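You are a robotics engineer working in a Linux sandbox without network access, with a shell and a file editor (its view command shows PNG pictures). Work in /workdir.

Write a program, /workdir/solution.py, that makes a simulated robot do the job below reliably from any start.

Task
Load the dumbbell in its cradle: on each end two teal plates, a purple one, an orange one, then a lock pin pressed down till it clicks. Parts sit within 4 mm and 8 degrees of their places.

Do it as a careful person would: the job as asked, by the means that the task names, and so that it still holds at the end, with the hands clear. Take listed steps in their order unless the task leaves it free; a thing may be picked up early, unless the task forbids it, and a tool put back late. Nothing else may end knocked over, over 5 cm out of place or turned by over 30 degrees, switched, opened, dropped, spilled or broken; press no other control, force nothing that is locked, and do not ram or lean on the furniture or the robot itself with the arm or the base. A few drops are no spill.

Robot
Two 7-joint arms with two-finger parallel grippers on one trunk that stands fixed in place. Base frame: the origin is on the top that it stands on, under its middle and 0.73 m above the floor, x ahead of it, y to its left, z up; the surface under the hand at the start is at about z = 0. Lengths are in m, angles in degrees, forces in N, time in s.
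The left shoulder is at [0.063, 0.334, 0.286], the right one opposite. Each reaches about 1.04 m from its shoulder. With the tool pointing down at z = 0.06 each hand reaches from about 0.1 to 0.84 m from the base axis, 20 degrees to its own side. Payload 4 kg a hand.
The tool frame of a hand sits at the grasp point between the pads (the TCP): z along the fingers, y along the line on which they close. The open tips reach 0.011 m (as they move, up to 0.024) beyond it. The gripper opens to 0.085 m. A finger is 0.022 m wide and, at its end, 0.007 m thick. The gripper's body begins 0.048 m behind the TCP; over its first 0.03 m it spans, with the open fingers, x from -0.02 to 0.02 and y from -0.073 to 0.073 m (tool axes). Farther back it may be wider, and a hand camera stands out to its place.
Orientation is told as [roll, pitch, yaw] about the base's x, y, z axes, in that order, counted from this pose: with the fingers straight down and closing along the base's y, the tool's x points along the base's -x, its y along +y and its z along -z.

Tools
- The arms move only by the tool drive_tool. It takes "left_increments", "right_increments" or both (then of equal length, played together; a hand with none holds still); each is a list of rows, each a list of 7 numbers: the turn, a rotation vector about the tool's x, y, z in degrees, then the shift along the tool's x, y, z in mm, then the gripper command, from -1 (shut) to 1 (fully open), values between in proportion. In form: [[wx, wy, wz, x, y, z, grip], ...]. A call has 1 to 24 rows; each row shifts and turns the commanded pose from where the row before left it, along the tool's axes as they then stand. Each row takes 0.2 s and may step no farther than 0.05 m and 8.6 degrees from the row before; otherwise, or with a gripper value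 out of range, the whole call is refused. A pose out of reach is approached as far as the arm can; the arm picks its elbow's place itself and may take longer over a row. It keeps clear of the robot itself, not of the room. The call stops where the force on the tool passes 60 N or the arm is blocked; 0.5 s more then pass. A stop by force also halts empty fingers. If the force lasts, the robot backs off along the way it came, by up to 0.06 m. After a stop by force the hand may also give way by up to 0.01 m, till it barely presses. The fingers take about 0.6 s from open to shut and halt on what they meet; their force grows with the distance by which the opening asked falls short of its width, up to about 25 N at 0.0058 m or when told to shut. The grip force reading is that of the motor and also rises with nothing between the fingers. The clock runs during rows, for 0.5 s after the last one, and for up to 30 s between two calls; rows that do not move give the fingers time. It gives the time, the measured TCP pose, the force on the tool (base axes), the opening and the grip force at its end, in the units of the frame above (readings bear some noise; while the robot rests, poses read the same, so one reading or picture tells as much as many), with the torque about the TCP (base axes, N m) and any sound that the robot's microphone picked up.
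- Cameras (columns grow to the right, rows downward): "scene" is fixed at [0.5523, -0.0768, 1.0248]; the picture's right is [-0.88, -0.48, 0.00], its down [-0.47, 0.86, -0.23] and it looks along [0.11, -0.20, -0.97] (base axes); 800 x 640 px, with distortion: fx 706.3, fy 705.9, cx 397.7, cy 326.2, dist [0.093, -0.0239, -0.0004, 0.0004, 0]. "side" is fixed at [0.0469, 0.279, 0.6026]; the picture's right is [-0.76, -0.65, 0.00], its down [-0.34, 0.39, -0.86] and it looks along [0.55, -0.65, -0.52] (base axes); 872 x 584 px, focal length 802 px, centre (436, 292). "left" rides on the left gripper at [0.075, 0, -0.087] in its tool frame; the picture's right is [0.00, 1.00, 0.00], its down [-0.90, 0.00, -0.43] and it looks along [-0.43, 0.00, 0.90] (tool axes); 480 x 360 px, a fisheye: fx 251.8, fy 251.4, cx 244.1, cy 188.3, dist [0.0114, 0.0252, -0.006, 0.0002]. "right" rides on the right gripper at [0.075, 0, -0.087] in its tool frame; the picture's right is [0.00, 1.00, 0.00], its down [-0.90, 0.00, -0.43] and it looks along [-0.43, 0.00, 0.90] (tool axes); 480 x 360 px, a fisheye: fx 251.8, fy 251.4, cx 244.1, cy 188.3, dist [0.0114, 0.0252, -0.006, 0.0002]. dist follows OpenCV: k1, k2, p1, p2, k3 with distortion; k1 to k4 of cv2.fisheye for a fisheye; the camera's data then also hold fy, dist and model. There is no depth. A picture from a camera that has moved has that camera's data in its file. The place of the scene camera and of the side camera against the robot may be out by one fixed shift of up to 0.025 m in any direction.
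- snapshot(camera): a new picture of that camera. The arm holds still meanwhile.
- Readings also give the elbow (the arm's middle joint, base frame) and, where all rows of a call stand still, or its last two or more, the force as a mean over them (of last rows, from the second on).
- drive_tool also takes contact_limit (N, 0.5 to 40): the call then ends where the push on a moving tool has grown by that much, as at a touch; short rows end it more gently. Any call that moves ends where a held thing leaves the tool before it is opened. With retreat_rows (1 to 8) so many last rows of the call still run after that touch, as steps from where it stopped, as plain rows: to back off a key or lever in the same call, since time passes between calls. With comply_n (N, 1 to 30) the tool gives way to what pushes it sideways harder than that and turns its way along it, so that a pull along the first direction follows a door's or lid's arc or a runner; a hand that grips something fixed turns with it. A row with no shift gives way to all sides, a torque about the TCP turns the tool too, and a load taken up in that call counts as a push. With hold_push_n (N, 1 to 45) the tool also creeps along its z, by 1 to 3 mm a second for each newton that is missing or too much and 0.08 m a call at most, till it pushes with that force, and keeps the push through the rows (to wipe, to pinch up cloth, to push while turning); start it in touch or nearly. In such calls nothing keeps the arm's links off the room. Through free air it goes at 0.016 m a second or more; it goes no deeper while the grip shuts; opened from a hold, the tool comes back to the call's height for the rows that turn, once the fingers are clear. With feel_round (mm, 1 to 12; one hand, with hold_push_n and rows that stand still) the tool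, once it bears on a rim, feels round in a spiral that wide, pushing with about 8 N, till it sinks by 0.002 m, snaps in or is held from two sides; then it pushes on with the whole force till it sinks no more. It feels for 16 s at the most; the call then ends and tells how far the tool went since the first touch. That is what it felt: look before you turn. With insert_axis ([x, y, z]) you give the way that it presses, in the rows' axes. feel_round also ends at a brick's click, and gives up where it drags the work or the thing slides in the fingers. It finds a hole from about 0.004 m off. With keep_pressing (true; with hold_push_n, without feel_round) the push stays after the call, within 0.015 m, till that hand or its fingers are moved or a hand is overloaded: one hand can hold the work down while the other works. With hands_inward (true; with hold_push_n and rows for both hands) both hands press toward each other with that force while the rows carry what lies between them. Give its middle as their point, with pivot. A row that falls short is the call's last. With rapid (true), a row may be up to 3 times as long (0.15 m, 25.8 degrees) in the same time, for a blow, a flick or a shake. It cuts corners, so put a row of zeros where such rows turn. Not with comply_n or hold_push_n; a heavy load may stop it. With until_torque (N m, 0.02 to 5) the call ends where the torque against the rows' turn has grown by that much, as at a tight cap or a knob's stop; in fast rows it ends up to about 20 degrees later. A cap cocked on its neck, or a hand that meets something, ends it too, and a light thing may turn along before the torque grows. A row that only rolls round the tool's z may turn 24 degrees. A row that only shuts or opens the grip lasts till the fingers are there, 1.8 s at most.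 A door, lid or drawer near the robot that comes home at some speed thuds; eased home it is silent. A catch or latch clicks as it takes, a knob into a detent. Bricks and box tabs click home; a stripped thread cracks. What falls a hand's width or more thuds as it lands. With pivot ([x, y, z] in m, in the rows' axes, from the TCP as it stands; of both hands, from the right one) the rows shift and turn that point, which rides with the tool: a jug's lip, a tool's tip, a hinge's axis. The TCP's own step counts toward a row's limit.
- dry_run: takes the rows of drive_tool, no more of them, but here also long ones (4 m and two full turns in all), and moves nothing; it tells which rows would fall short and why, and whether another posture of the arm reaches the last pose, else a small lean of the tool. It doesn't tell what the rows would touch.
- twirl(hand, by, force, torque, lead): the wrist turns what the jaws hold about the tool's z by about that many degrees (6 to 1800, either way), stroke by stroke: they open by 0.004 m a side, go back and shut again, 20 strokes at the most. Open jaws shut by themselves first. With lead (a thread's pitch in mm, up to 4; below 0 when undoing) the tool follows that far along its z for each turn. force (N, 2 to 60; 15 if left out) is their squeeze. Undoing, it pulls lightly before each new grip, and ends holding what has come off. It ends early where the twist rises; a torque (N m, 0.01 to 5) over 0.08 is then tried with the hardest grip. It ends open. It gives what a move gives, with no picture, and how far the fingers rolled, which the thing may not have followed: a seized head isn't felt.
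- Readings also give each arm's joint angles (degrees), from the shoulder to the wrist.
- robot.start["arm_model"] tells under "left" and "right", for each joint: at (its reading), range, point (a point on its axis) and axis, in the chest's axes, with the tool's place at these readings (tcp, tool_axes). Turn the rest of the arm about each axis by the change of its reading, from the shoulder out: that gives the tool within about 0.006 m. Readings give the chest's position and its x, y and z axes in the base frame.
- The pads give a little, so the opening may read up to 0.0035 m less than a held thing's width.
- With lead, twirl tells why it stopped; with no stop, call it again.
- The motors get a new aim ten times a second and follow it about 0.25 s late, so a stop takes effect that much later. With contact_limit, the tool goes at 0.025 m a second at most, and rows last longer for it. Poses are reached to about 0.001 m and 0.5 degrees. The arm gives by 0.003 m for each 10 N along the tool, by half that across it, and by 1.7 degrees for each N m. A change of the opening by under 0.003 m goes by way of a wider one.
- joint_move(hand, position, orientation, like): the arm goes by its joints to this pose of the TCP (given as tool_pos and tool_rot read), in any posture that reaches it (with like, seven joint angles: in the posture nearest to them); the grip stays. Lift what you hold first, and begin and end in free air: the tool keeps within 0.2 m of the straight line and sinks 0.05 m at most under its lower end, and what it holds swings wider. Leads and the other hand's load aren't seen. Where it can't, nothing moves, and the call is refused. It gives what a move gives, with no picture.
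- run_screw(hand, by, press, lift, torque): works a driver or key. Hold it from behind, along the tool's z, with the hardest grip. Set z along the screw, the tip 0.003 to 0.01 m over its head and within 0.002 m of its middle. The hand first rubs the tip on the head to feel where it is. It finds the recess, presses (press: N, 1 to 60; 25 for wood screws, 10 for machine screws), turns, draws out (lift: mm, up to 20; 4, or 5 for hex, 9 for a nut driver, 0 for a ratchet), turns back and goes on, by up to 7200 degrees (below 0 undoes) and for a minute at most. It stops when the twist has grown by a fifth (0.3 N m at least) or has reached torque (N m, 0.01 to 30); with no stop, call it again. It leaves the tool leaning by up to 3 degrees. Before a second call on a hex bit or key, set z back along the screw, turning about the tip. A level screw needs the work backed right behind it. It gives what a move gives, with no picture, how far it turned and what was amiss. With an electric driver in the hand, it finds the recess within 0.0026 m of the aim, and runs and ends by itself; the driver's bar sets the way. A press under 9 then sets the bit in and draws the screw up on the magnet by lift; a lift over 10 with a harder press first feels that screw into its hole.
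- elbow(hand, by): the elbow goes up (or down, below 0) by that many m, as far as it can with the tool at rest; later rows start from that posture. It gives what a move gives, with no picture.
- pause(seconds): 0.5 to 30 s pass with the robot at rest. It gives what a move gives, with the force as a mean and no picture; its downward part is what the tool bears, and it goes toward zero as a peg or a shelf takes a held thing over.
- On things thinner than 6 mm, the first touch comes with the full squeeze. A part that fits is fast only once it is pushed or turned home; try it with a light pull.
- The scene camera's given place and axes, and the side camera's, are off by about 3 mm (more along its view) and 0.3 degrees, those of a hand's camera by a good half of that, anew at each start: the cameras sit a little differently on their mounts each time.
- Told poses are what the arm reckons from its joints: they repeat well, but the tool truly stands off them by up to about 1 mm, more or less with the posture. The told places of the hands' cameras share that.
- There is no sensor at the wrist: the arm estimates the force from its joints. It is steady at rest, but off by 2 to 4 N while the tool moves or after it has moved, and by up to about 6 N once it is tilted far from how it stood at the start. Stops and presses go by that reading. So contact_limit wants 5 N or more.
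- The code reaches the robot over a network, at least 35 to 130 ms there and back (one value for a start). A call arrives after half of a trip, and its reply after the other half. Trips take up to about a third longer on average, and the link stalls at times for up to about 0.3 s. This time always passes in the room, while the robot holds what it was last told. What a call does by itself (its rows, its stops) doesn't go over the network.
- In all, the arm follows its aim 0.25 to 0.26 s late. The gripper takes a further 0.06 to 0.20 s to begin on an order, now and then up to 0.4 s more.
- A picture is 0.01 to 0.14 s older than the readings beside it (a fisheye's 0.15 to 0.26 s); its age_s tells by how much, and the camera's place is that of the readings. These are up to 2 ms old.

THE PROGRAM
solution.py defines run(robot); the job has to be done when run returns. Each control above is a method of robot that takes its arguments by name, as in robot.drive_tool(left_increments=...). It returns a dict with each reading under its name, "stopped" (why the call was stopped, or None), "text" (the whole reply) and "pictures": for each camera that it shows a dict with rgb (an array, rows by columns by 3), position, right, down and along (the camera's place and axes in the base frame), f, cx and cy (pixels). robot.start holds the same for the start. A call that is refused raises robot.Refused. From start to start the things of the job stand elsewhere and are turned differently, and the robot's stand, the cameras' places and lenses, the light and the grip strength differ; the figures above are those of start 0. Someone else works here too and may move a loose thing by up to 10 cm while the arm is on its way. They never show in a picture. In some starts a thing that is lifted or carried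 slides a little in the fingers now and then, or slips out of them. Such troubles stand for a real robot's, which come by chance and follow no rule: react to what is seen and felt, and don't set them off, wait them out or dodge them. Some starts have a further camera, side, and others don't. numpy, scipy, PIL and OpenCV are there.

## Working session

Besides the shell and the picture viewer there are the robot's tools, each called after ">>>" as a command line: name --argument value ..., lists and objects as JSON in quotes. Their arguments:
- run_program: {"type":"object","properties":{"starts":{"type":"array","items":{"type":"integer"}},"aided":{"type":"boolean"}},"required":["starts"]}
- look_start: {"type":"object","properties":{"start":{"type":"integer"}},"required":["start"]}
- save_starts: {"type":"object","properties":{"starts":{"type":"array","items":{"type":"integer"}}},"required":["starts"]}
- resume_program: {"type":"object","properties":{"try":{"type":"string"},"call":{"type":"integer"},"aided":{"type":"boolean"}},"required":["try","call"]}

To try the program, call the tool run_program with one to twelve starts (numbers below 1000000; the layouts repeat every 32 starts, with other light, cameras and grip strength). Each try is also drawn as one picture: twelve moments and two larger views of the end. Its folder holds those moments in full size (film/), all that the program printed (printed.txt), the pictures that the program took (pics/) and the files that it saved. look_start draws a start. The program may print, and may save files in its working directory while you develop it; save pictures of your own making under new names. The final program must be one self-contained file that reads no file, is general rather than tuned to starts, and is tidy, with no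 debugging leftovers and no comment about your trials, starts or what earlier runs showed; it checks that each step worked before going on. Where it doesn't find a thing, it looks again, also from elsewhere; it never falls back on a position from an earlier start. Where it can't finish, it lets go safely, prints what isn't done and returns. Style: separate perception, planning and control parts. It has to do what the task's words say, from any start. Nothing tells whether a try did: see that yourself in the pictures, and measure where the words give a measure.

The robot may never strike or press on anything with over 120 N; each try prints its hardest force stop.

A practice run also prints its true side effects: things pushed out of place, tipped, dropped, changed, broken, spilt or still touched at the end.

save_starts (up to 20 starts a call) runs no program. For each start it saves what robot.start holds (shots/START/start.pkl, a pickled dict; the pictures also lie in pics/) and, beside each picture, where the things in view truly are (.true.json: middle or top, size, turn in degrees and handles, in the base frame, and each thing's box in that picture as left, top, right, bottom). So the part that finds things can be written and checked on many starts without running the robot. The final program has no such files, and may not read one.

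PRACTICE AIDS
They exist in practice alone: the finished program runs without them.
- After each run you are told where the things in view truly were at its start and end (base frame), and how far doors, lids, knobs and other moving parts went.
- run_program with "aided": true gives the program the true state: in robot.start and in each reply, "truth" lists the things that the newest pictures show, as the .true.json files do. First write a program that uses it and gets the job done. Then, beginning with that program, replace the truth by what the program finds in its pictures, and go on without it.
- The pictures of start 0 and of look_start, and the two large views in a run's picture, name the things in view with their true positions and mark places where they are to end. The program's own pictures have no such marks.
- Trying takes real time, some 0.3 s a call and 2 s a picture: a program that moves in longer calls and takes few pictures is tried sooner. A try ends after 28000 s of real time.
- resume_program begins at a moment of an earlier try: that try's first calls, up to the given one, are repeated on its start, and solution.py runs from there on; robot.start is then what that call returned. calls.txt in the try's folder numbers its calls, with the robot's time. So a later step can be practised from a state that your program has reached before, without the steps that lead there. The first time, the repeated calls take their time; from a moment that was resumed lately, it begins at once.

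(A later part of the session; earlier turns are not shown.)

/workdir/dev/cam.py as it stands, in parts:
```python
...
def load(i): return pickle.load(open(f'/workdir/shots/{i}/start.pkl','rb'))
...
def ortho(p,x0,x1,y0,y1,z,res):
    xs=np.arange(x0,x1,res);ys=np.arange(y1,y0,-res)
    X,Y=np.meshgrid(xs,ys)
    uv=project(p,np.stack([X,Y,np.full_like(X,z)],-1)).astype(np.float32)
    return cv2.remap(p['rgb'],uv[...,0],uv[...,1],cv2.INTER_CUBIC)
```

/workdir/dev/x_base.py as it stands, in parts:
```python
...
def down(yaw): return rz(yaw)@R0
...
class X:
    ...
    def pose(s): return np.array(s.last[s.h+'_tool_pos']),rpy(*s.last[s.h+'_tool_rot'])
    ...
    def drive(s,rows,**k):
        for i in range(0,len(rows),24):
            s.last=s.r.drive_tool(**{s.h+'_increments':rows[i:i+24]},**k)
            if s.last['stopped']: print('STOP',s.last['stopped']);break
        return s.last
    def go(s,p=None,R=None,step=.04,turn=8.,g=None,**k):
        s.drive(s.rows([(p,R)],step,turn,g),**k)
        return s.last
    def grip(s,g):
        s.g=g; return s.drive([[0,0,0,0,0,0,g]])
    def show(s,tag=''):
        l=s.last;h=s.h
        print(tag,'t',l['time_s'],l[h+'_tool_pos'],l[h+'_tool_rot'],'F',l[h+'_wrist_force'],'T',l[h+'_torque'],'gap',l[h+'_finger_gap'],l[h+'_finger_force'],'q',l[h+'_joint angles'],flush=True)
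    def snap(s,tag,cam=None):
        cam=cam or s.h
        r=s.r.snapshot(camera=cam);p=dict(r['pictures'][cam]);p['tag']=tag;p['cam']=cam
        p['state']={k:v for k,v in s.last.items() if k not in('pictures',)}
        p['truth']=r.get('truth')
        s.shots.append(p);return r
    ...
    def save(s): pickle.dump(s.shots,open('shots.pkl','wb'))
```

```bash
cd /workdir; ls -R runs/003_start0 | head -80; cut -c1-330 runs/003_start0/printed.txt | head -90; tail -22 runs/003_start0/calls.txt | cut -c1-200
```

```text
runs/003_start0:
calls.txt
film
film.png
pics
printed.txt
shots.pkl
solution.py

runs/003_start0/film:
00_0s.png
01_5s.png
02_5s.png
03_13s.png
04_18s.png
05_24s.png
06_24s.png
07_29s.png
08_37s.png
09_42s.png
10_42s.png
11_42s.png

runs/003_start0/pics:
000_left.json
000_left.png
000_right.json
000_right.png
000_scene.json
000_scene.png
000_side.json
000_side.png
003_right.json
003_right.png
010_right.json
010_right.png
012_right.json
012_right.png
014_right.json
014_right.png
016_right.json
016_right.png
019_right.json
019_right.png
021_right.json
021_right.png
023_right.json
023_right.png
025_right.json
025_right.png
028_right.json
028_right.png
030_right.json
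030_right.png
033_right.json
033_right.png
035_right.json
035_right.png
037_right.json
037_right.png
040_right.json
040_right.png
042_right.json
042_right.png
045_right.json
045_right.png
048_right.json
048_right.png
050_right.json
050_right.png
052_right.json
052_right.png
054_right.json
054_right.png
057_right.json
057_right.png
['Refused', 'start'] /workdir/runs/003_start0 3.13.15 (main, Aug  5 2026, 12:25:43) [GCC 15.3.0] 2
True
3.0803966522216797 ['stopped', 'text', 'time_s', 'left_tool_pos', 'left_tool_rot', 'left_wrist_force', 'left_torque', 'left_finger_gap', 'left_finger_force', 'left_joint angles', 'left_elbow', 'right_tool_pos', 'right_tool_rot', 'right_wrist_force', 'right_torque', 'right_finger_gap', 'right_finger_force', 'right_joint angles', 
time_s: 3.0
left_tool_pos: [0.459, 0.0045, 0.3716]
left_tool_rot: [0.1, 0.1, -0.1]
left_wrist_force: [0.4, 0.3, -0.2]
left_torque: [0.06, -0.04, 0.14]
left_finger_gap: 0.0851
left_finger_force: 0.1
left_joint angles: [33.3, 29.3, -11.5, 56.2, 5.6, 95.0, 137.2]
left_elbow: [0.234, 0.222, 0.653]
right_tool_pos: [0.4503, -0.3799, 0.25]
right_tool_rot: [0.2, 0.0, 90.2]
right_wrist_force: [-0.1, -0.5, 0.7]
right_torque: [0.14, 0.06, -0.14]
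right_finger_gap: 0.0851
right_finger_force: 0.1
right_joint angles: [11.0, 15.4, 23.7, 100.6, -6.7, 65.6, -75.1]
right_elbow: [0.173, -0.314, 0.691]
right joints allow a turn about the tool's z of: [160.0, -320.0]
chest position: [-0.0002, -0.0001, 0.2858]
chest axes: [[1.0, 0.0, 0.0], [0.0, 1.0, 0.0], [0.0, 0.0, 1.0]]
 t 3.7 [0.4492, -0.381, 0.2501] [0.0, -0.1, 90.0] F [0.6, -0.1, 0.7] T [-0.04, 0.23, 0.08] gap 0.0851 0.0 q [11.0, 15.2, 23.7, 100.8, -6.7, 65.5, -75.2]
2.0703554153442383 ['stopped', 'text', 'taken', 'truth', 'pictures']
taken
0.76 every row is in reach ['stopped', 'text', 'every row is in reach', 'truth', 'pictures']
0.78 every row is in reach ['stopped', 'text', 'every row is in reach', 'truth', 'pictures']
0.8 right hand would fall short: row 1 (row 1: joint 4 at its end (1 is at the shoulder); short by 0.025 m and 0.0 degrees; no clear posture reaches the last pose from here; it does with the tool turned by [0.0, -15.0, 0.0] degrees about the base axes) ['stopped', 'text', 'right hand would fall short', 'truth', 'pictures']
0.83 right hand would fall short: row 1 (row 1: joint 4 at its end (1 is at the shoulder); short by 0.06 m and 0.0 degrees; no clear posture reaches the last pose from here; it does with the tool turned by [0.0, -30.0, 0.0] degrees about the base axes) ['stopped', 'text', 'right hand would fall short', 'truth', 'pictures']
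c90[ 0.54   -0.4164  0.1334] t 5.4 [0.5402, -0.4169, 0.1324] [0.3, -0.1, 89.9] F [-0.4, 0.3, 1.2] T [-0.11, 0.09, 0.08] gap 0.0851 0.0 q [3.0, 35.5, 21.0, 93.1, -14.8, 54.5, -66.9]
c90v[ 0.54   -0.3759  0.1295] t 6.8 [0.5407, -0.375, 0.1309] [-0.5, 25.1, 89.6] F [0.3, -0.5, 0.3] T [0.22, -0.07, -0.2] gap 0.0851 0.0 q [32.8, 40.6, 36.3, 96.0, 3.1, 50.6, -95.6]
b90v[ 0.557  -0.2759  0.1195] t 8.7 [0.5565, -0.2767, 0.1192] [0.0, 25.4, 89.9] F [1.3, 0.1, -1.4] T [0.02, 0.11, -0.11] gap 0.0851 0.0 q [40.5, 46.0, 35.0, 87.0, 0.3, 58.9, -103.5]
b90[ 0.6    -0.3164  0.1234] t 10.1 [0.5999, -0.316, 0.123] [0.0, -0.1, 90.3] F [-0.4, 0.6, -1.6] T [-0.11, -0.02, -0.02] gap 0.0851 0.1 q [13.3, 41.8, 20.9, 82.5, -16.3, 58.6, -78.4]
r90[ 0.4    -0.242   0.1514] t 12.6 [0.4005, -0.2412, 0.1505] [-0.1, -0.1, 89.7] F [0.0, -2.7, 0.1] T [0.37, 0.1, -0.16] gap 0.0851 0.1 q [32.7, 18.8, 23.3, 118.2, -10.5, 44.8, -93.4]
c135[ 0.5481 -0.4131  0.1334] t 14.4 [0.5488, -0.4122, 0.1328] [-0.2, -0.3, 135.4] F [-0.6, -0.3, -0.4] T [0.04, 0.13, -0.14] gap 0.0851 0.1 q [-10.2, 35.4, -0.5, 91.0, 0.0, 53.8, -34.8]
c180[ 0.5114 -0.405   0.1334] t 16.2 [0.5117, -0.4049, 0.1346] [0.2, 0.2, 179.8] F [1.9, -1.2, -0.2] T [0.22, 0.28, -0.13] gap 0.0851 0.1 q [-17.5, 31.7, -11.9, 98.9, 8.4, 50.0, 1.7]
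c180t[ 0.5498 -0.405   0.1198] t 17.6 [0.5492, -0.4056, 0.1195] [-0.2, -25.1, 180.0] F [-0.9, 0.9, -0.7] T [-0.05, 0.04, -0.11] gap 0.0851 0.1 q [-11.0, 54.5, -8.8, 60.8, 8.7, 90.3, 2.3]
b180t[ 0.6575 -0.305   0.1162] t 19.4 [0.653, -0.3083, 0.115] [0.5, -24.8, 179.6] F [-0.4, -0.9, 0.2] T [0.22, -0.09, -0.17] gap 0.0851 0.0 q [1.2, 76.7, -7.4, 11.2, 6.4, 117.0, -3.1]
r180t[ 0.4682 -0.222   0.1425] t 21.6 [0.4677, -0.2216, 0.1435] [0.0, -14.9, -179.7] F [1.0, 0.0, -0.9] T [0.07, 0.14, -0.08] gap 0.0851 0.1 q [9.3, 35.8, -4.9, 90.3, -0.6, 68.4, -13.1]
c225[ 0.5481 -0.3969  0.1334] t 24.2 [0.5474, -0.3969, 0.1326] [-0.4, -0.1, -135.3] F [-0.7, 0.6, -0.5] T [-0.09, 0.01, -0.04] gap 0.0851 0.0 q [-17.1, 36.2, -14.3, 91.2, 10.1, 54.3, 44.2]
c270[ 0.54   -0.3936  0.1334] t 26.0 [0.5402, -0.3934, 0.1336] [0.1, 0.1, -89.5] F [0.5, -0.1, 0.0] T [0.17, 0.17, -0.11] gap 0.0851 0.2 q [-24.5, 37.0, -26.5, 93.0, 19.1, 54.4, 81.9]
b270[ 0.5    -0.2936  0.1234] t 27.9 [0.5006, -0.2949, 0.1221] [0.2, -0.1, -90.1] F [1.2, 0.1, 1.0] T [-0.06, 0.26, 0.02] gap 0.0851 0.1 q [-13.2, 33.5, -26.1, 102.4, 19.1, 48.3, 67.9]
r270[ 0.36   -0.202   0.1514] t 29.5 [0.3603, -0.2014, 0.1525] [0.0, -0.1, -90.2] F [2.6, -0.2, -0.4] T [0.02, 0.42, -0.04] gap 0.0851 0.0 q [-2.1, 18.4, -31.2, 120.6, 13.7, 44.3, 52.1]
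r270t[ 0.36   -0.129   0.0946] t 31.3 [0.3593, -0.1292, 0.0944] [0.2, -44.9, -90.2] F [-0.6, -0.7, 1.0] T [0.52, -0.2, -0.11] gap 0.0851 0.1 q [46.0, 50.6, -13.9, 91.7, 32.3, 82.8, 13.8]
c270t[ 0.54   -0.3421  0.11  ] t 36.5 [0.4245, -0.2048, 0.0997] [-0.4, -41.5, -89.7] F [-1.0, 0.7, -1.0] T [-0.03, -0.1, -0.08] gap 0.0851 0.0 q [83.0, 85.7, 95.6, 98.4, -44.9, 83.5, 105.5]
g1 t 38.0 [0.4243, -0.2046, 0.0997] [-0.3, -41.6, -89.7] F [-0.7, 0.5, -0.8] T [0.12, -0.1, 0.03] gap 0.0851 0.0 q [83.1, 85.7, 95.6, 98.5, -44.9, 83.4, 105.4]
g0.5 t 39.2 [0.4243, -0.2046, 0.0996] [-0.3, -41.6, -89.7] F [-0.5, 0.8, -0.8] T [0.07, -0.08, 0.0] gap 0.064 0.1 q [83.1, 85.7, 95.6, 98.5, -44.9, 83.4, 105.4]
g0 t 40.2 [0.4242, -0.2046, 0.0996] [-0.3, -41.6, -89.7] F [-0.6, 0.8, -0.8] T [0.13, -0.04, -0.02] gap 0.0422 0.1 q [83.1, 85.7, 95.6, 98.5, -44.9, 83.4, 105.4]
g-0.5 t 41.2 [0.4234, -0.2043, 0.0998] [-0.5, -41.6, -89.6] F [-2.4, 0.6, 0.3] T [0.12, -0.07, -0.04] gap 0.0215 1.1 q [83.1, 85.7, 95.6, 98.5, -44.8, 83.6, 105.4]
g-1 t 42.2 [0.4211, -0.2048, 0.1001] [-1.6, -41.3, -88.8] F [-8.4, 1.9, 2.0] T [0.03, 0.65, 0.02] gap 0.0155 24.0 q [83.0, 85.3, 95.3, 98.5, -44.6, 83.9, 106.0]
29 24.2 s snapshot
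30 26.0 s drive_tool
31 26.0 s snapshot
32 27.9 s drive_tool
33 27.9 s snapshot
34 29.5 s drive_tool
35 29.5 s snapshot
36 31.3 s drive_tool
37 31.3 s snapshot
38 36.5 s drive_tool
39 36.5 s snapshot
40 37.3 s drive_tool
41 38.0 s drive_tool
42 38.1 s snapshot
43 39.2 s drive_tool
44 39.3 s snapshot
45 40.2 s drive_tool
46 40.3 s snapshot
47 41.2 s drive_tool
48 41.2 s snapshot
49 42.2 s drive_tool
50 42.2 s snapshot
```

```bash
cd /workdir; cat > dev/mont.py <<'E'
import pickle,sys,cv2,numpy as np
def mont(ims,cols,out,scale=1):
    ims=[cv2.resize(i,None,fx=scale,fy=scale,interpolation=cv2.INTER_CUBIC) if scale!=1 else i for i in ims]
    h=max(i.shape[0] for i in ims);w=max(i.shape[1] for i in ims)
    rows=(len(ims)+cols-1)//cols
    M=np.zeros((rows*h,cols*w,3),np.uint8)
    for k,i in enumerate(ims): M[k//cols*h:k//cols*h+i.shape[0],k%cols*w:k%cols*w+i.shape[1]]=i
    cv2.imwrite(out,M)
def lab(p):
    im=p['rgb'][:,:,::-1].copy();cv2.putText(im,str(p.get('tag','')),(5,15),0,.5,(0,255,255),1);return im
if __name__=='__main__':
    S=pickle.load(open(sys.argv[1],'rb'));idx=eval(sys.argv[2]);
    mont([lab(S[i]) for i in idx],int(sys.argv[3]),'/workdir/v/m.png',float(sys.argv[4]) if len(sys.argv)>4 else 1)
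E
python3 dev/mont.py runs/003_start0/shots.pkl "[1,2,3,7,8,9]" 2 1.7
```

```text
(no output)
```

View /workdir/v/m.png

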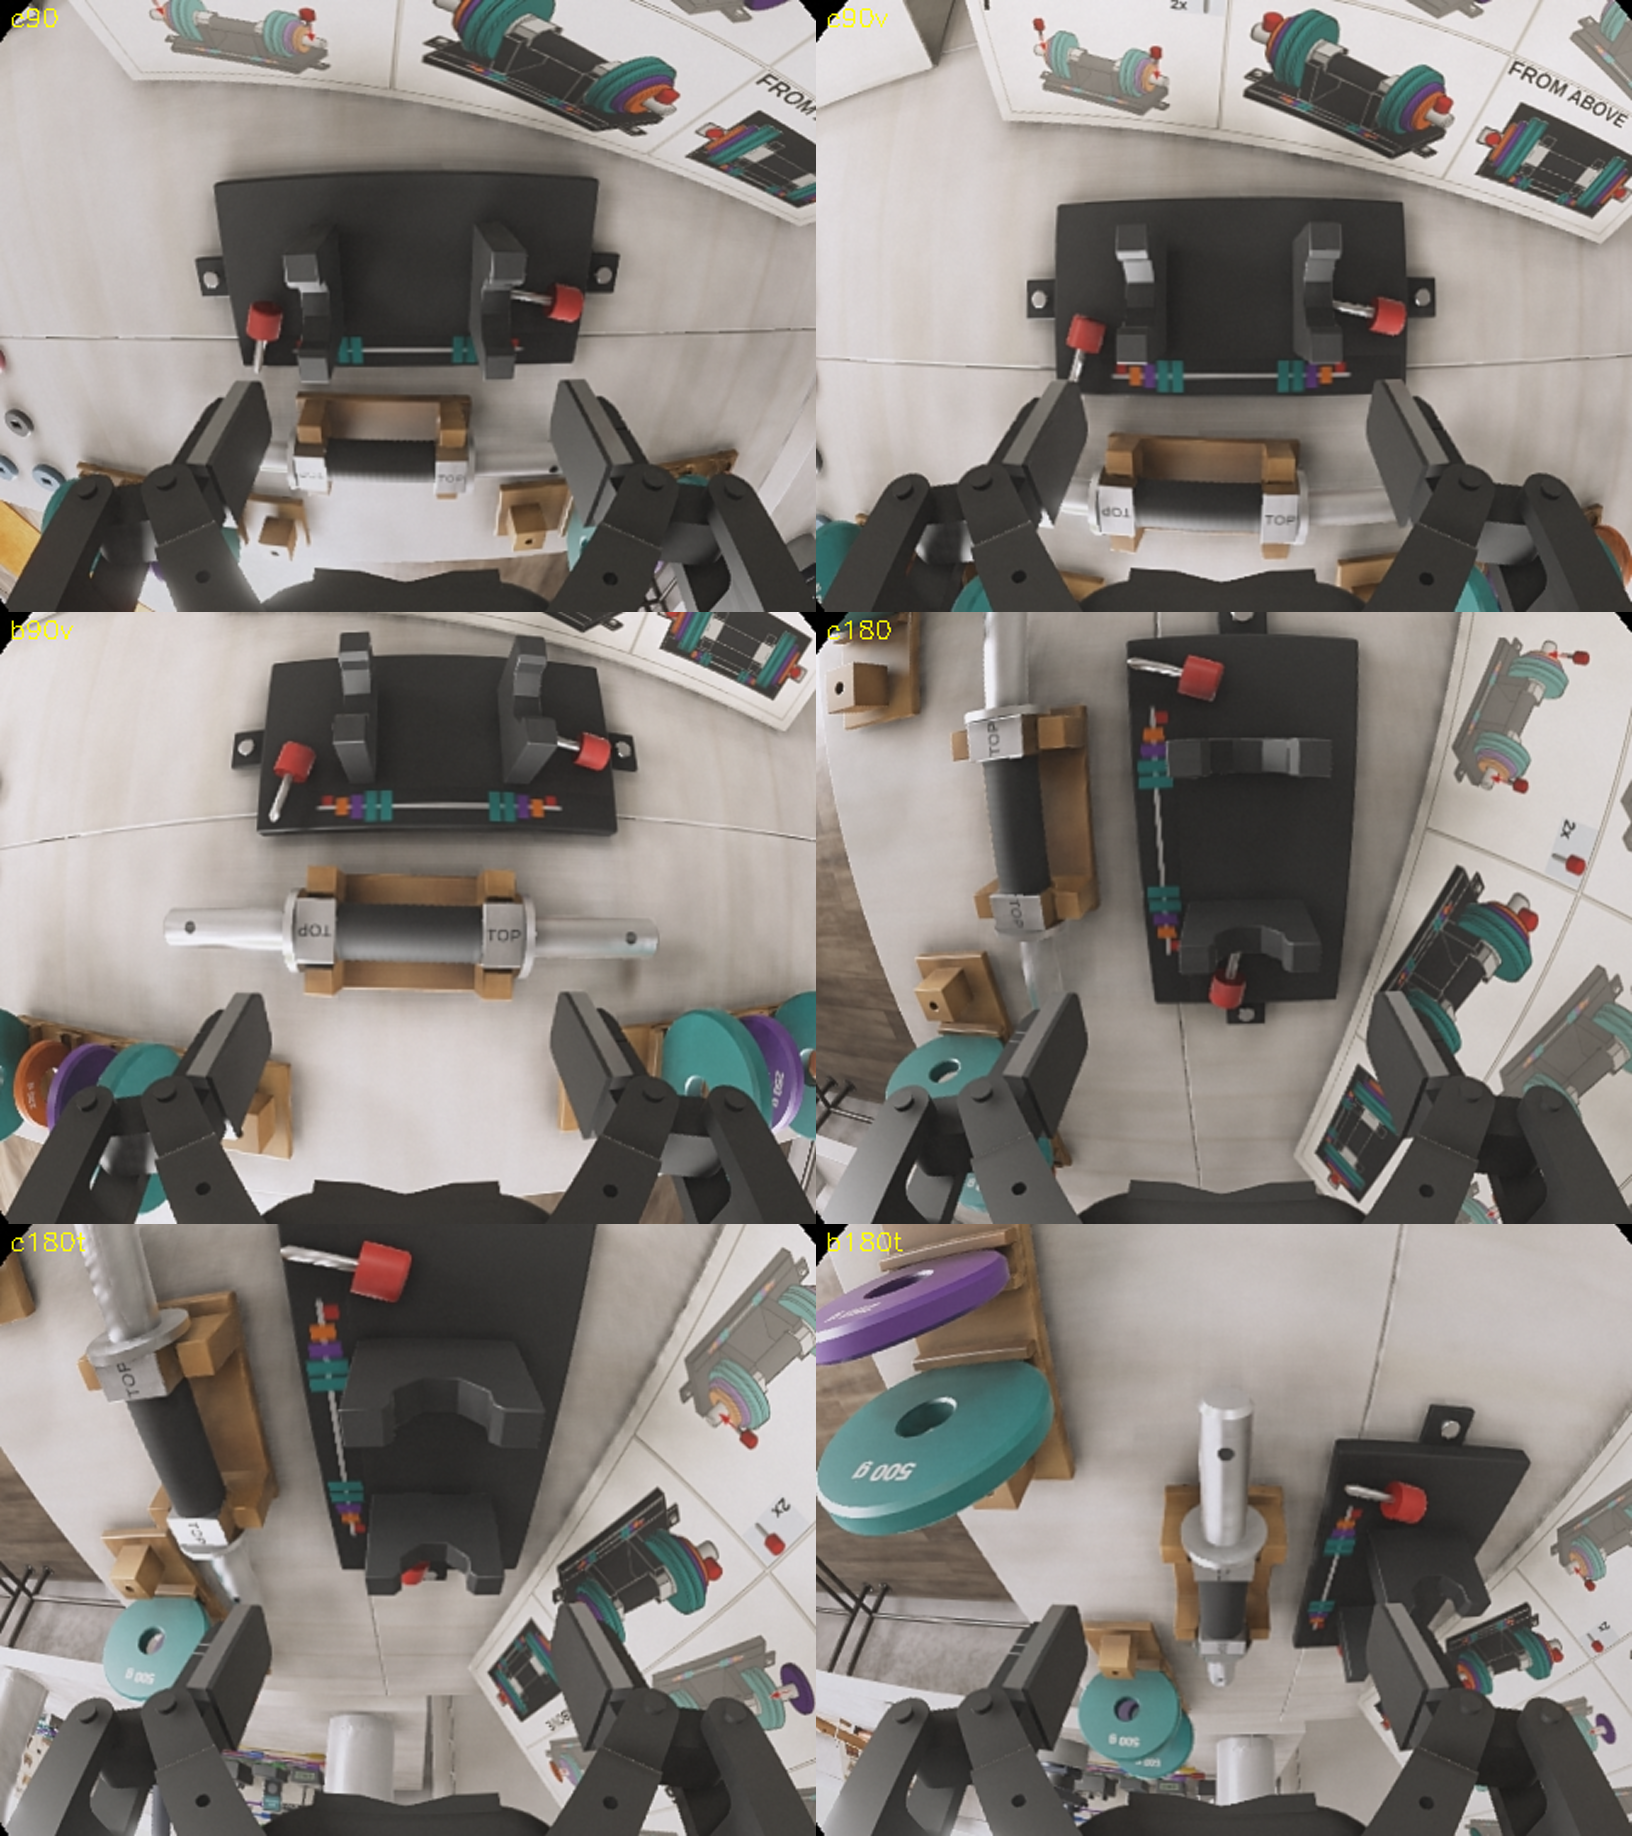

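```bash
cd /workdir; python3 - <<'E'
import sys;sys.path.insert(0,'dev')
from mont import *
S=pickle.load(open('runs/003_start0/shots.pkl','rb'))
print([ (i,s['tag']) for i,s in enumerate(S)])
def crop(i,x,y,w=160,h=120): return S[i]['rgb'][y:y+h,x:x+w,::-1]
mont([crop(9,0,10),crop(9,180,90),crop(8,140,0),crop(8,180,60),crop(15,100,80),crop(15,240,80)],2,'v/m.png',5)
mont([lab(S[i]) for i in (5,10,14,15)],2,'v/m2.png',1.6)
E
```

```text
[(0, 'a'), (1, 'c90'), (2, 'c90v'), (3, 'b90v'), (4, 'b90'), (5, 'r90'), (6, 'c135'), (7, 'c180'), (8, 'c180t'), (9, 'b180t'), (10, 'r180t'), (11, 'c225'), (12, 'c270'), (13, 'b270'), (14, 'r270'), (15, 'r270t'), (16, 'c270t'), (17, 'g1'), (18, 'g0.5'), (19, 'g0'), (20, 'g-0.5'), (21, 'g-1')]
```

View /workdir/v/m.png

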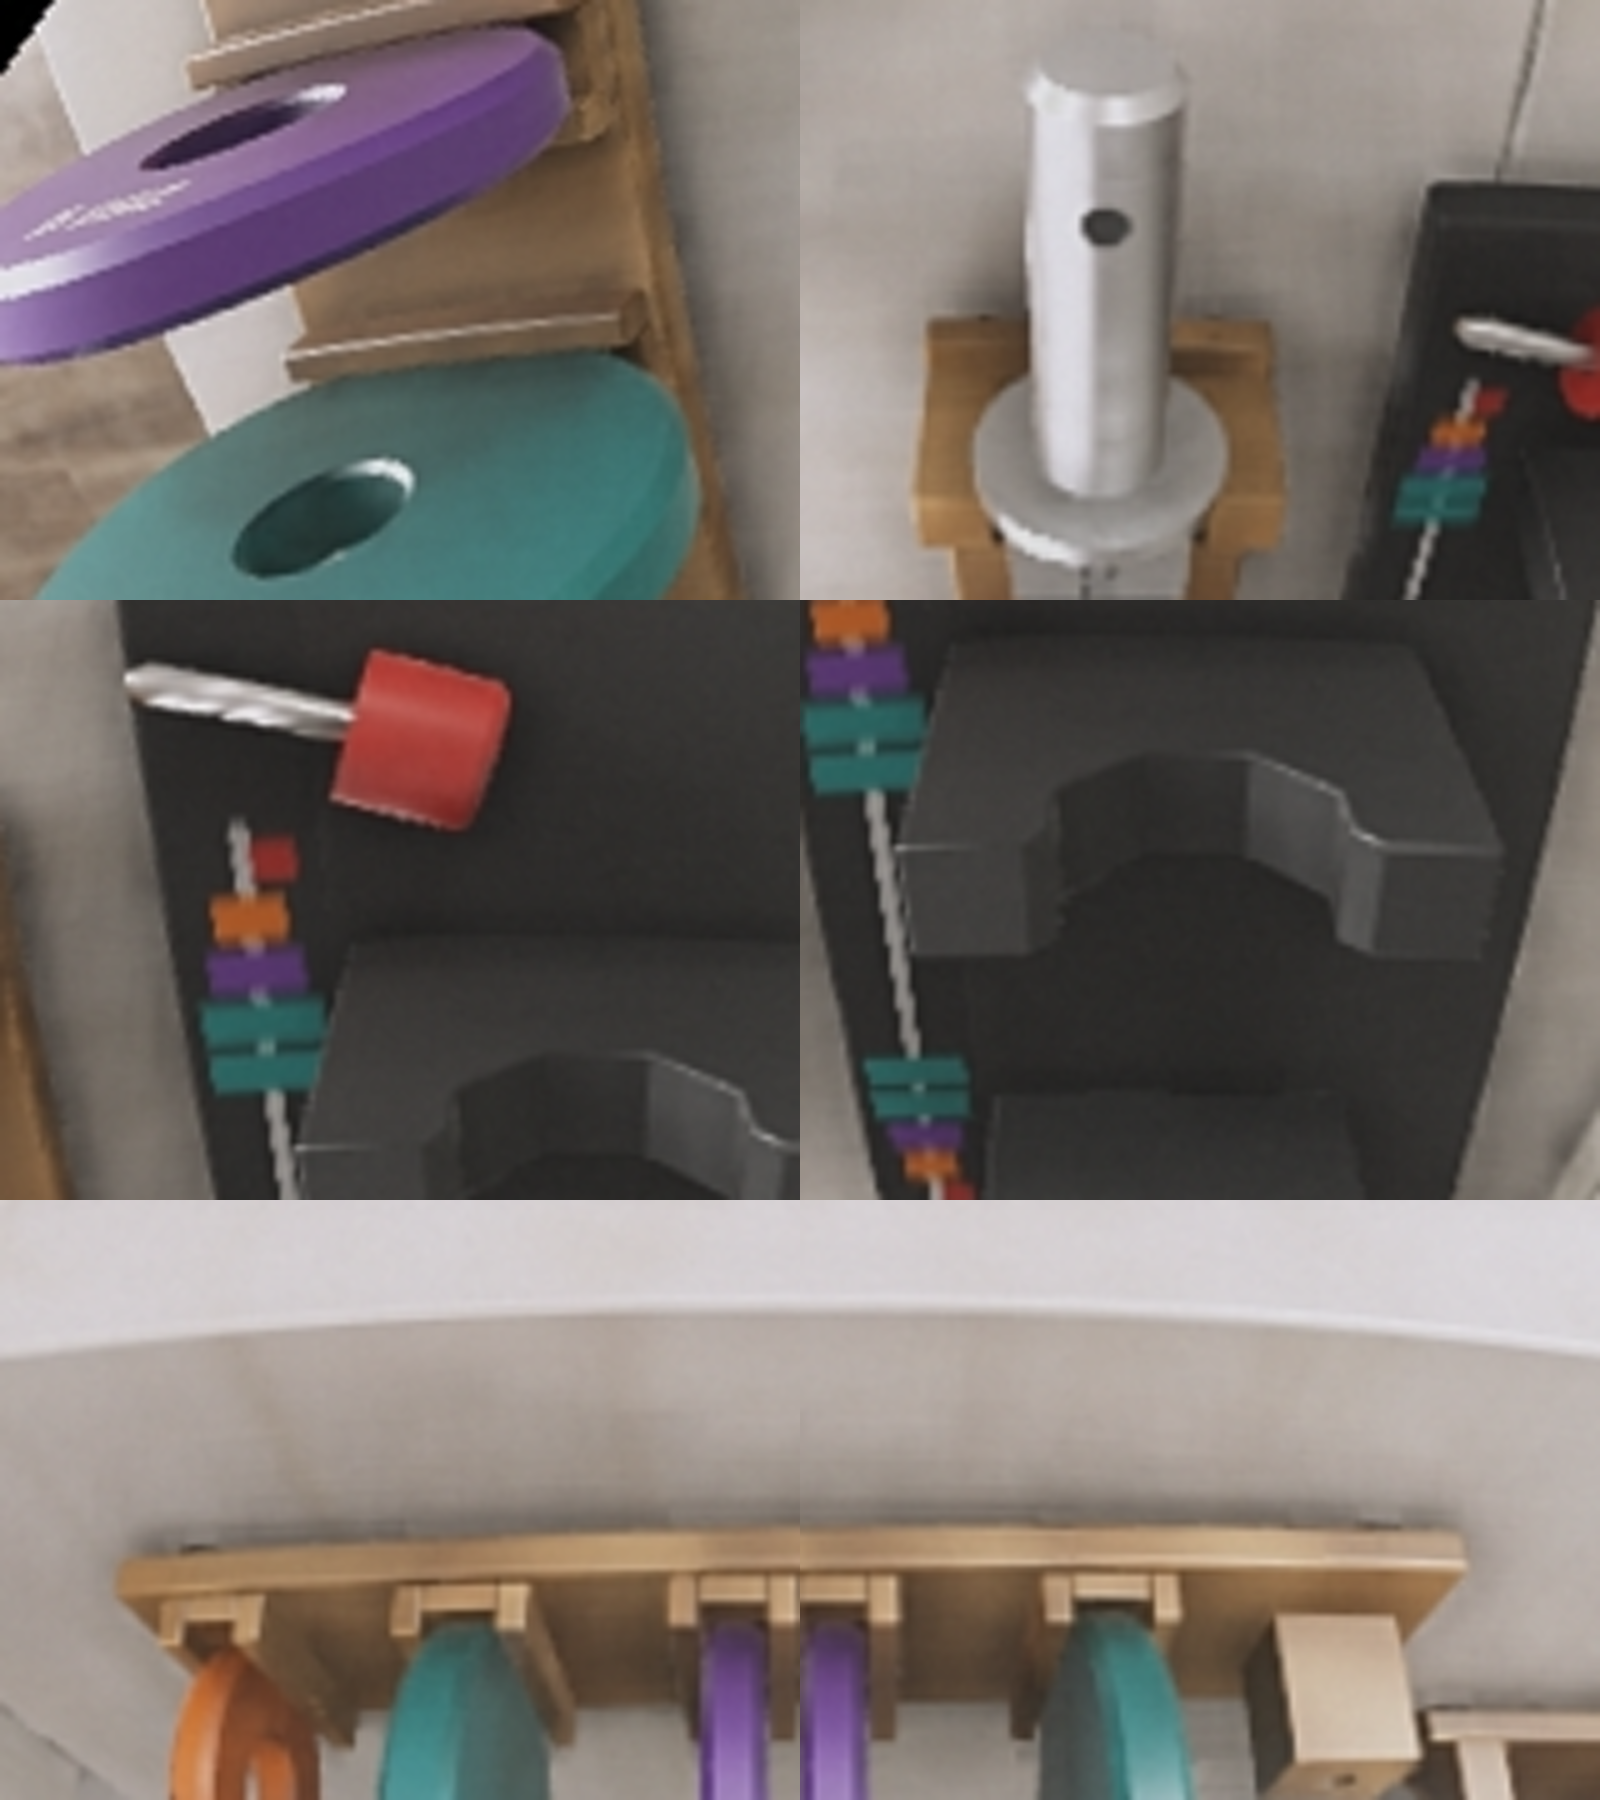

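View /workdir/v/m2.png

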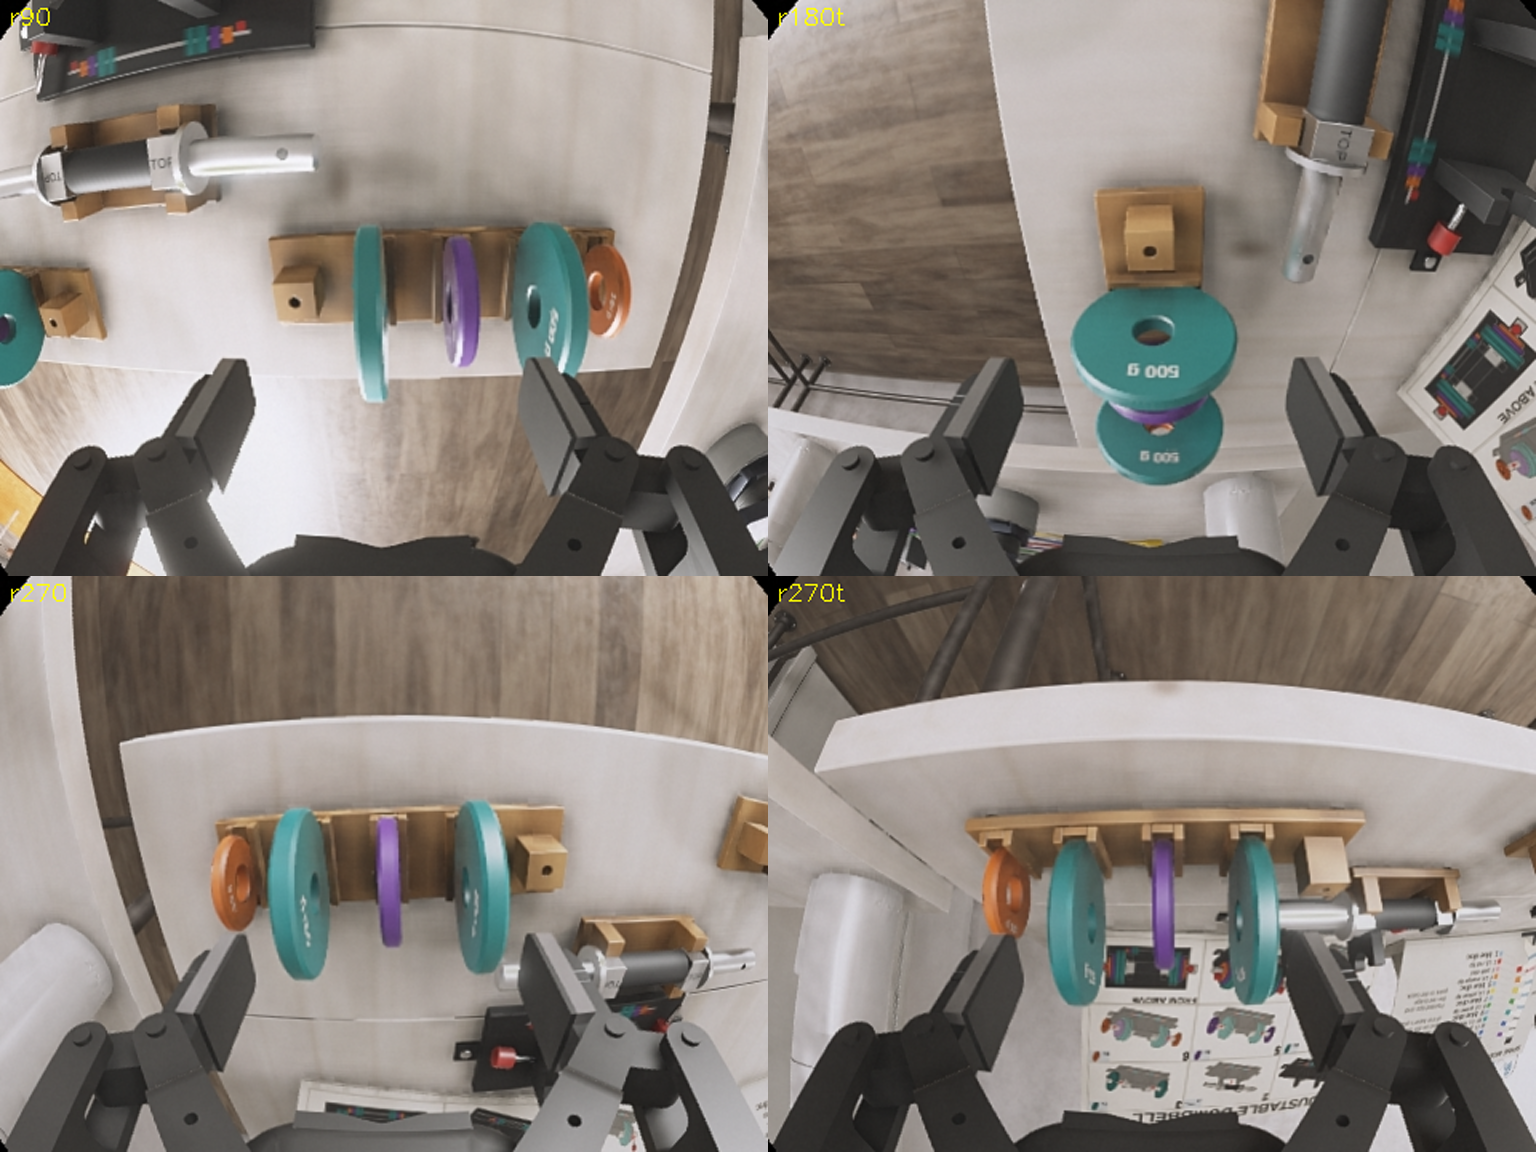

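```bash
cd /workdir
python3 - <<'E'
import sys;sys.path.insert(0,'dev')
from cam import *
def balance(rgb):
    f=rgb.reshape(-1,3).astype(np.float32)[::7]
    v=f.max(1);s=(v-f.min(1))/(v+1)
    m=(s<.25)&(v>np.percentile(v,55))&(v<250)
    return np.median(f[m],0)
tiles=[]
for i in range(32):
    s=load(i)
    p=s['pictures']['scene']
    im=ortho(p,0.2,0.88,-0.47,-0.17,0.02,0.001).astype(np.float32)
    w=balance(im)
    print(i,w,[balance(s['pictures'][c]['rgb']) for c in ('scene','right')], s['pictures']['right']['f'])
    im=cv2.GaussianBlur(im,(0,0),.8)/w
    f=im.reshape(-1,3);S=f.sum(1)+.05
    a=(f[:,0]-f[:,1])/S;b=(f[:,1]-f[:,2])/S
    H,_,_=np.histogram2d(-b,a,bins=160,range=[[-.4,.4],[-.35,.55]])
    t=(np.clip(np.log1p(H)/4,0,1)*255).astype(np.uint8)
    t=cv2.cvtColor(t,cv2.COLOR_GRAY2BGR)
    for k in np.arange(-.3,.55,.1): t[:,int((k+.35)/.9*160),0]=120
    for k in np.arange(-.3,.4,.1): t[int((k+.4)/.8*160),:,0]=120
    tiles.append(t)
from mont import mont
mont(tiles,8,'v/m.png',1.2)
E
cat dev/x_base.py > solution.py; cat >> solution.py <<'E'
def run(robot):
    L=X(robot,'left');L.go([.35,.35,.38],None);L.show()
    x=X(robot);x.last=L.last
    x.go([.45,-.38,.2],down(90));x.show()
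    def step(d,n=1,pad=0,**k):
        p0,R=x.pose()
        rows=[[0,0,0,*(R.T@np.array(d)/n),x.g]]*n+[[0,0,0,0,0,0,x.g]]*pad
        x.drive(rows,**k);p1,R1=x.pose()
        print(d,n,pad,k,'moved',((p1-p0)*1000).round(1),'pos',p1,x.last['right_tool_rot'],x.last['right_wrist_force'],x.last['time_s'])
    for i in range(4): step([0,0,0])
    r=robot.pause(seconds=1);print(r['right_tool_pos'])
    for i in range(5): step([.3,0,0])
    for i in range(5): step([0,1,0])
    for i in range(5): step([0,0,-1],pad=2)
    for i in range(3): step([10,0,0],pad=2);step([-10,0,0],pad=2)
    for i in range(3): step([10,0,0],n=10);step([-10,0,0],n=10)
    for i in range(2): step([10,0,0],n=2,contact_limit=8);step([-10,0,0],n=2,contact_limit=8)
    for i in range(2): step([100,0,0],n=4);step([0,0,0]);step([-100,0,0],n=4,pad=3);step([0,0,0])
    x.go([.5,-.25,.3],down(180))
    for g in (1,.5,0,-.25,-.5,-.75,-1):
        x.grip(g);x.grip(g);x.show('g%s'%g);x.snap('g%s'%g)
    x.save()
E
```

```text
0 [188. 179. 175.] [array([198., 190., 185.], dtype=float32), array([197., 191., 186.], dtype=float32)] 251.8
1 [185. 177. 170.] [array([193., 186., 181.], dtype=float32), array([202., 198., 196.], dtype=float32)] 251.8
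2 [189. 187. 188.] [array([195., 193., 195.], dtype=float32), array([197., 192., 187.], dtype=float32)] 251.8
3 [170. 170. 174.] [array([183., 184., 190.], dtype=float32), array([209., 206., 211.], dtype=float32)] 251.8
4 [196. 176. 166.] [array([208., 187., 180.], dtype=float32), array([204., 195., 191.], dtype=float32)] 251.8
5 [174. 168. 171.] [array([181., 175., 180.], dtype=float32), array([188., 181., 180.], dtype=float32)] 251.8
6 [181. 171. 165.] [array([188., 180., 176.], dtype=float32), array([198., 184., 177.], dtype=float32)] 251.8
7 [184. 179. 174.] [array([192., 187., 184.], dtype=float32), array([235., 216., 205.], dtype=float32)] 251.8
8 [170. 171. 175.] [array([189., 189., 195.], dtype=float32), array([219., 214., 216.], dtype=float32)] 251.8
9 [176. 177. 188.] [array([185., 187., 199.], dtype=float32), array([204., 197., 201.], dtype=float32)] 251.8
10 [183. 171. 168.] [array([192., 180., 178.], dtype=float32), array([217., 214., 217.], dtype=float32)] 251.8
11 [198. 185. 191.] [array([205., 192., 198.], dtype=float32), array([198., 193., 196.], dtype=float32)] 251.8
12 [195. 190. 191.] [array([205., 199., 201.], dtype=float32), array([197., 186., 181.], dtype=float32)] 251.8
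13 [165. 164. 172.] [array([167., 166., 175.], dtype=float32), array([209., 213., 219.], dtype=float32)] 251.8
14 [197. 178. 168.] [array([206., 187., 177.], dtype=float32), array([214., 201., 197.], dtype=float32)] 251.8
15 [186. 171. 162.] [array([194., 179., 172.], dtype=float32), array([209., 207., 203.], dtype=float32)] 251.8
16 [180. 178. 175.] [array([198., 196., 195.], dtype=float32), array([208., 203., 199.], dtype=float32)] 251.8
17 [195. 187. 179.] [array([210., 203., 195.], dtype=float32), array([215., 207., 201.], dtype=float32)] 251.8
18 [203. 187. 180.] [array([208., 192., 187.], dtype=float32), array([209., 196., 185.], dtype=float32)] 251.8
19 [169. 167. 174.] [array([183., 181., 189.], dtype=float32), array([207., 210., 215.], dtype=float32)] 251.8
20 [177. 169. 161.] [array([192., 184., 177.], dtype=float32), array([191., 180., 170.], dtype=float32)] 251.8
21 [201. 192. 186.] [array([205., 197., 192.], dtype=float32), array([217., 214., 211.], dtype=float32)] 251.8
22 [185. 189. 193.] [array([196., 201., 208.], dtype=float32), array([196., 193., 198.], dtype=float32)] 251.8
23 [156. 159. 167.] [array([161., 165., 174.], dtype=float32), array([203., 196., 202.], dtype=float32)] 251.8
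24 [189. 183. 182.] [array([193., 187., 187.], dtype=float32), array([224., 222., 226.], dtype=float32)] 251.8
25 [179. 165. 160.] [array([194., 180., 176.], dtype=float32), array([201., 186., 179.], dtype=float32)] 251.8
26 [204. 191. 177.] [array([214., 202., 190.], dtype=float32), array([197., 188., 176.], dtype=float32)] 251.8
27 [194. 185. 180.] [array([200., 192., 188.], dtype=float32), array([197., 194., 194.], dtype=float32)] 251.8
28 [170. 171. 175.] [array([172., 173., 175.], dtype=float32), array([210., 204., 199.], dtype=float32)] 251.8
29 [183. 184. 184.] [array([184., 185., 187.], dtype=float32), array([222., 206., 201.], dtype=float32)] 251.8
30 [185. 171. 162.] [array([196., 182., 175.], dtype=float32), array([224., 208., 201.], dtype=float32)] 251.8
31 [169. 164. 158.] [array([182., 178., 174.], dtype=float32), array([190., 168., 153.], dtype=float32)] 251.8
```

>>> run_program --starts '[0]'

```text
start 0: the program ran to its end; ended at 76 s after 68 calls; force stops 0; side effects: none; picture: runs/004_start0/film.png
truly, at the start (base frame, m): dumbbell bar middle [0.557, -0.305, 0.032], turned 178.0 degrees; large weight plate middle [0.317, -0.225, 0.054], turned -88.0 degrees; large weight plate middle [0.407, -0.222, 0.054], turned -88.0 degrees; medium weight plate middle [0.362, -0.224, 0.044], turned -88.0 degrees; small weight plate middle [0.272, -0.227, 0.037], turned -88.0 degrees; large weight plate middle [0.69, -0.207, 0.054], turned -94.0 degrees; large weight plate middle [0.825, -0.216, 0.054], turned -94.0 degrees; medium weight plate middle [0.735, -0.21, 0.044], turned -94.0 degrees; small weight plate middle [0.78, -0.213, 0.037], turned -94.0 degrees; lock pin middle [0.47, -0.407, 0.021], turned -102.0 degrees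; lock pin middle [0.621, -0.384, 0.021], turned -18.0 degrees; dumbbell leaflet middle [0.463, -0.589, 0.133], turned 169.0 degrees; bar rest middle [0.557, -0.305, 0.019], turned 178.0 degrees; plate rack middle [0.362, -0.224, 0.019], turned -178.0 degrees
truly, at the end (base frame, m): dumbbell bar middle [0.557, -0.305, 0.032], turned 178.0 degrees; large weight plate middle [0.317, -0.225, 0.054], turned -88.0 degrees; large weight plate middle [0.407, -0.222, 0.054], turned -88.0 degrees; medium weight plate middle [0.362, -0.224, 0.044], turned -88.0 degrees; small weight plate middle [0.272, -0.227, 0.037], turned -88.0 degrees; large weight plate middle [0.69, -0.207, 0.054], turned -94.0 degrees; large weight plate middle [0.825, -0.216, 0.054], turned -94.0 degrees; medium weight plate middle [0.735, -0.21, 0.044], turned -94.0 degrees; small weight plate middle [0.78, -0.213, 0.037], turned -94.0 degrees; lock pin middle [0.47, -0.407, 0.021], turned -102.0 degrees; lock pin middle [0.621, -0.384, 0.021], turned -18.0 degrees; bar rest middle [0.557, -0.305, 0.019], turned 178.0 degrees; plate rack middle [0.362, -0.224, 0.019], turned -178.0 degrees; plate rack middle [0.735, -0.21, 0.019], turned 176.0 degrees; dumbbell leaflet middle [0.463, -0.589, 0.133], turned 169.0 degrees
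[9.6 0.3 0.1] pos [ 0.4619 -0.3752  0.1947] [-0.2, -0.1, 90.0] [-1.5, 1.1, -0.4] 48.3
[-10, 0, 0] 2 0 {'contact_limit': 8} moved [-9.9  0.2  0.3] pos [ 0.452 -0.375  0.195] [-0.3, -0.1, 90.0] [0.9, -0.6, -1.1] 49.2
[10, 0, 0] 2 0 {'contact_limit': 8} moved [9.9 0.6 0. ] pos [ 0.4619 -0.3744  0.195 ] [-0.2, -0.1, 89.9] [-0.9, -0.3, -1.3] 50.3
[-10, 0, 0] 2 0 {'contact_limit': 8} moved [-10.3  -0.4  -0.2] pos [ 0.4516 -0.3748  0.1948] [-0.2, -0.1, 89.9] [1.2, -0.3, -0.9] 51.2
[100, 0, 0] 4 0 {} moved [ 1.001e+02 -1.000e-01 -6.000e-01] pos [ 0.5517 -0.3749  0.1942] [0.0, -0.1, 90.0] [-0.7, 1.0, 1.0] 52.6
[0, 0, 0] 1 0 {} moved [ 0.1 -0.1 -0.1] pos [ 0.5518 -0.375   0.1941] [-0.2, -0.1, 89.9] [-0.2, 0.7, 0.9] 53.3
[-100, 0, 0] 4 3 {} moved [-99.9   0.2   0.5] pos [ 0.4519 -0.3748  0.1946] [-0.2, -0.1, 89.9] [2.5, 0.2, -0.9] 55.3
[0, 0, 0] 1 0 {} moved [ 0.   0.  -0.1] pos [ 0.4519 -0.3748  0.1945] [-0.2, -0.1, 89.9] [2.4, 0.2, -0.8] 56.0
[100, 0, 0] 4 0 {} moved [100.   -0.2  -0.7] pos [ 0.5519 -0.375   0.1938] [0.0, -0.1, 90.0] [0.2, 0.6, 0.3] 57.4
[0, 0, 0] 1 0 {} moved [-0.3 -0.1  0.6] pos [ 0.5516 -0.3751  0.1944] [-0.2, -0.1, 90.0] [0.3, 0.7, -0.4] 58.1
[-100, 0, 0] 4 3 {} moved [-99.4   0.5   0.5] pos [ 0.4522 -0.3746  0.1949] [-0.2, -0.1, 89.9] [1.0, 1.1, 0.6] 60.0
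[0, 0, 0] 1 0 {} moved [-0.1  0.  -0.1] pos [ 0.4521 -0.3746  0.1948] [-0.2, -0.1, 89.9] [1.0, 0.7, 0.7] 60.8
g1 t 65.2 [0.5003, -0.2502, 0.2997] [0.1, 0.0, -179.8] F [0.0, -1.1, -0.7] T [0.26, 0.14, -0.04] gap 0.0851 0.0 q [11.1, 19.6, 1.3, 83.8, -0.3, 76.6, -9.6]
g0.5 t 67.1 [0.5003, -0.2502, 0.2997] [0.1, 0.0, -179.8] F [0.3, -1.0, -0.4] T [0.13, 0.23, -0.09] gap 0.064 0.0 q [11.1, 19.6, 1.3, 83.8, -0.3, 76.6, -9.6]
g0 t 68.9 [0.5003, -0.2502, 0.2996] [0.1, 0.0, -179.8] F [0.5, -1.0, -0.5] T [0.18, 0.25, -0.14] gap 0.0419 0.1 q [11.1, 19.6, 1.3, 83.8, -0.3, 76.6, -9.6]
g-0.25 t 70.6 [0.5003, -0.2502, 0.2996] [0.1, 0.0, -179.8] F [0.5, -1.0, -0.2] T [0.13, 0.17, -0.15] gap 0.032 0.1 q [11.1, 19.6, 1.3, 83.8, -0.3, 76.6, -9.6]
g-0.5 t 72.3 [0.5003, -0.2501, 0.2996] [0.1, 0.0, -179.8] F [0.2, -0.6, -0.2] T [0.11, 0.18, -0.18] gap 0.0211 0.0 q [11.1, 19.6, 1.3, 83.8, -0.3, 76.6, -9.6]
g-0.75 t 74.3 [0.5003, -0.2501, 0.2995] [0.1, 0.0, -179.8] F [0.3, -0.5, -0.2] T [0.05, 0.2, -0.17] gap 0.0099 0.0 q [11.1, 19.6, 1.3, 83.8, -0.3, 76.6, -9.6]
g-1 t 76.2 [0.5003, -0.2501, 0.2995] [0.1, 0.0, -179.8] F [0.2, -0.3, -0.3] T [0.01, 0.25, -0.13] gap 0.0 19.0 q [11.1, 19.6, 1.3, 83.8, -0.3, 76.6, -9.6]
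```

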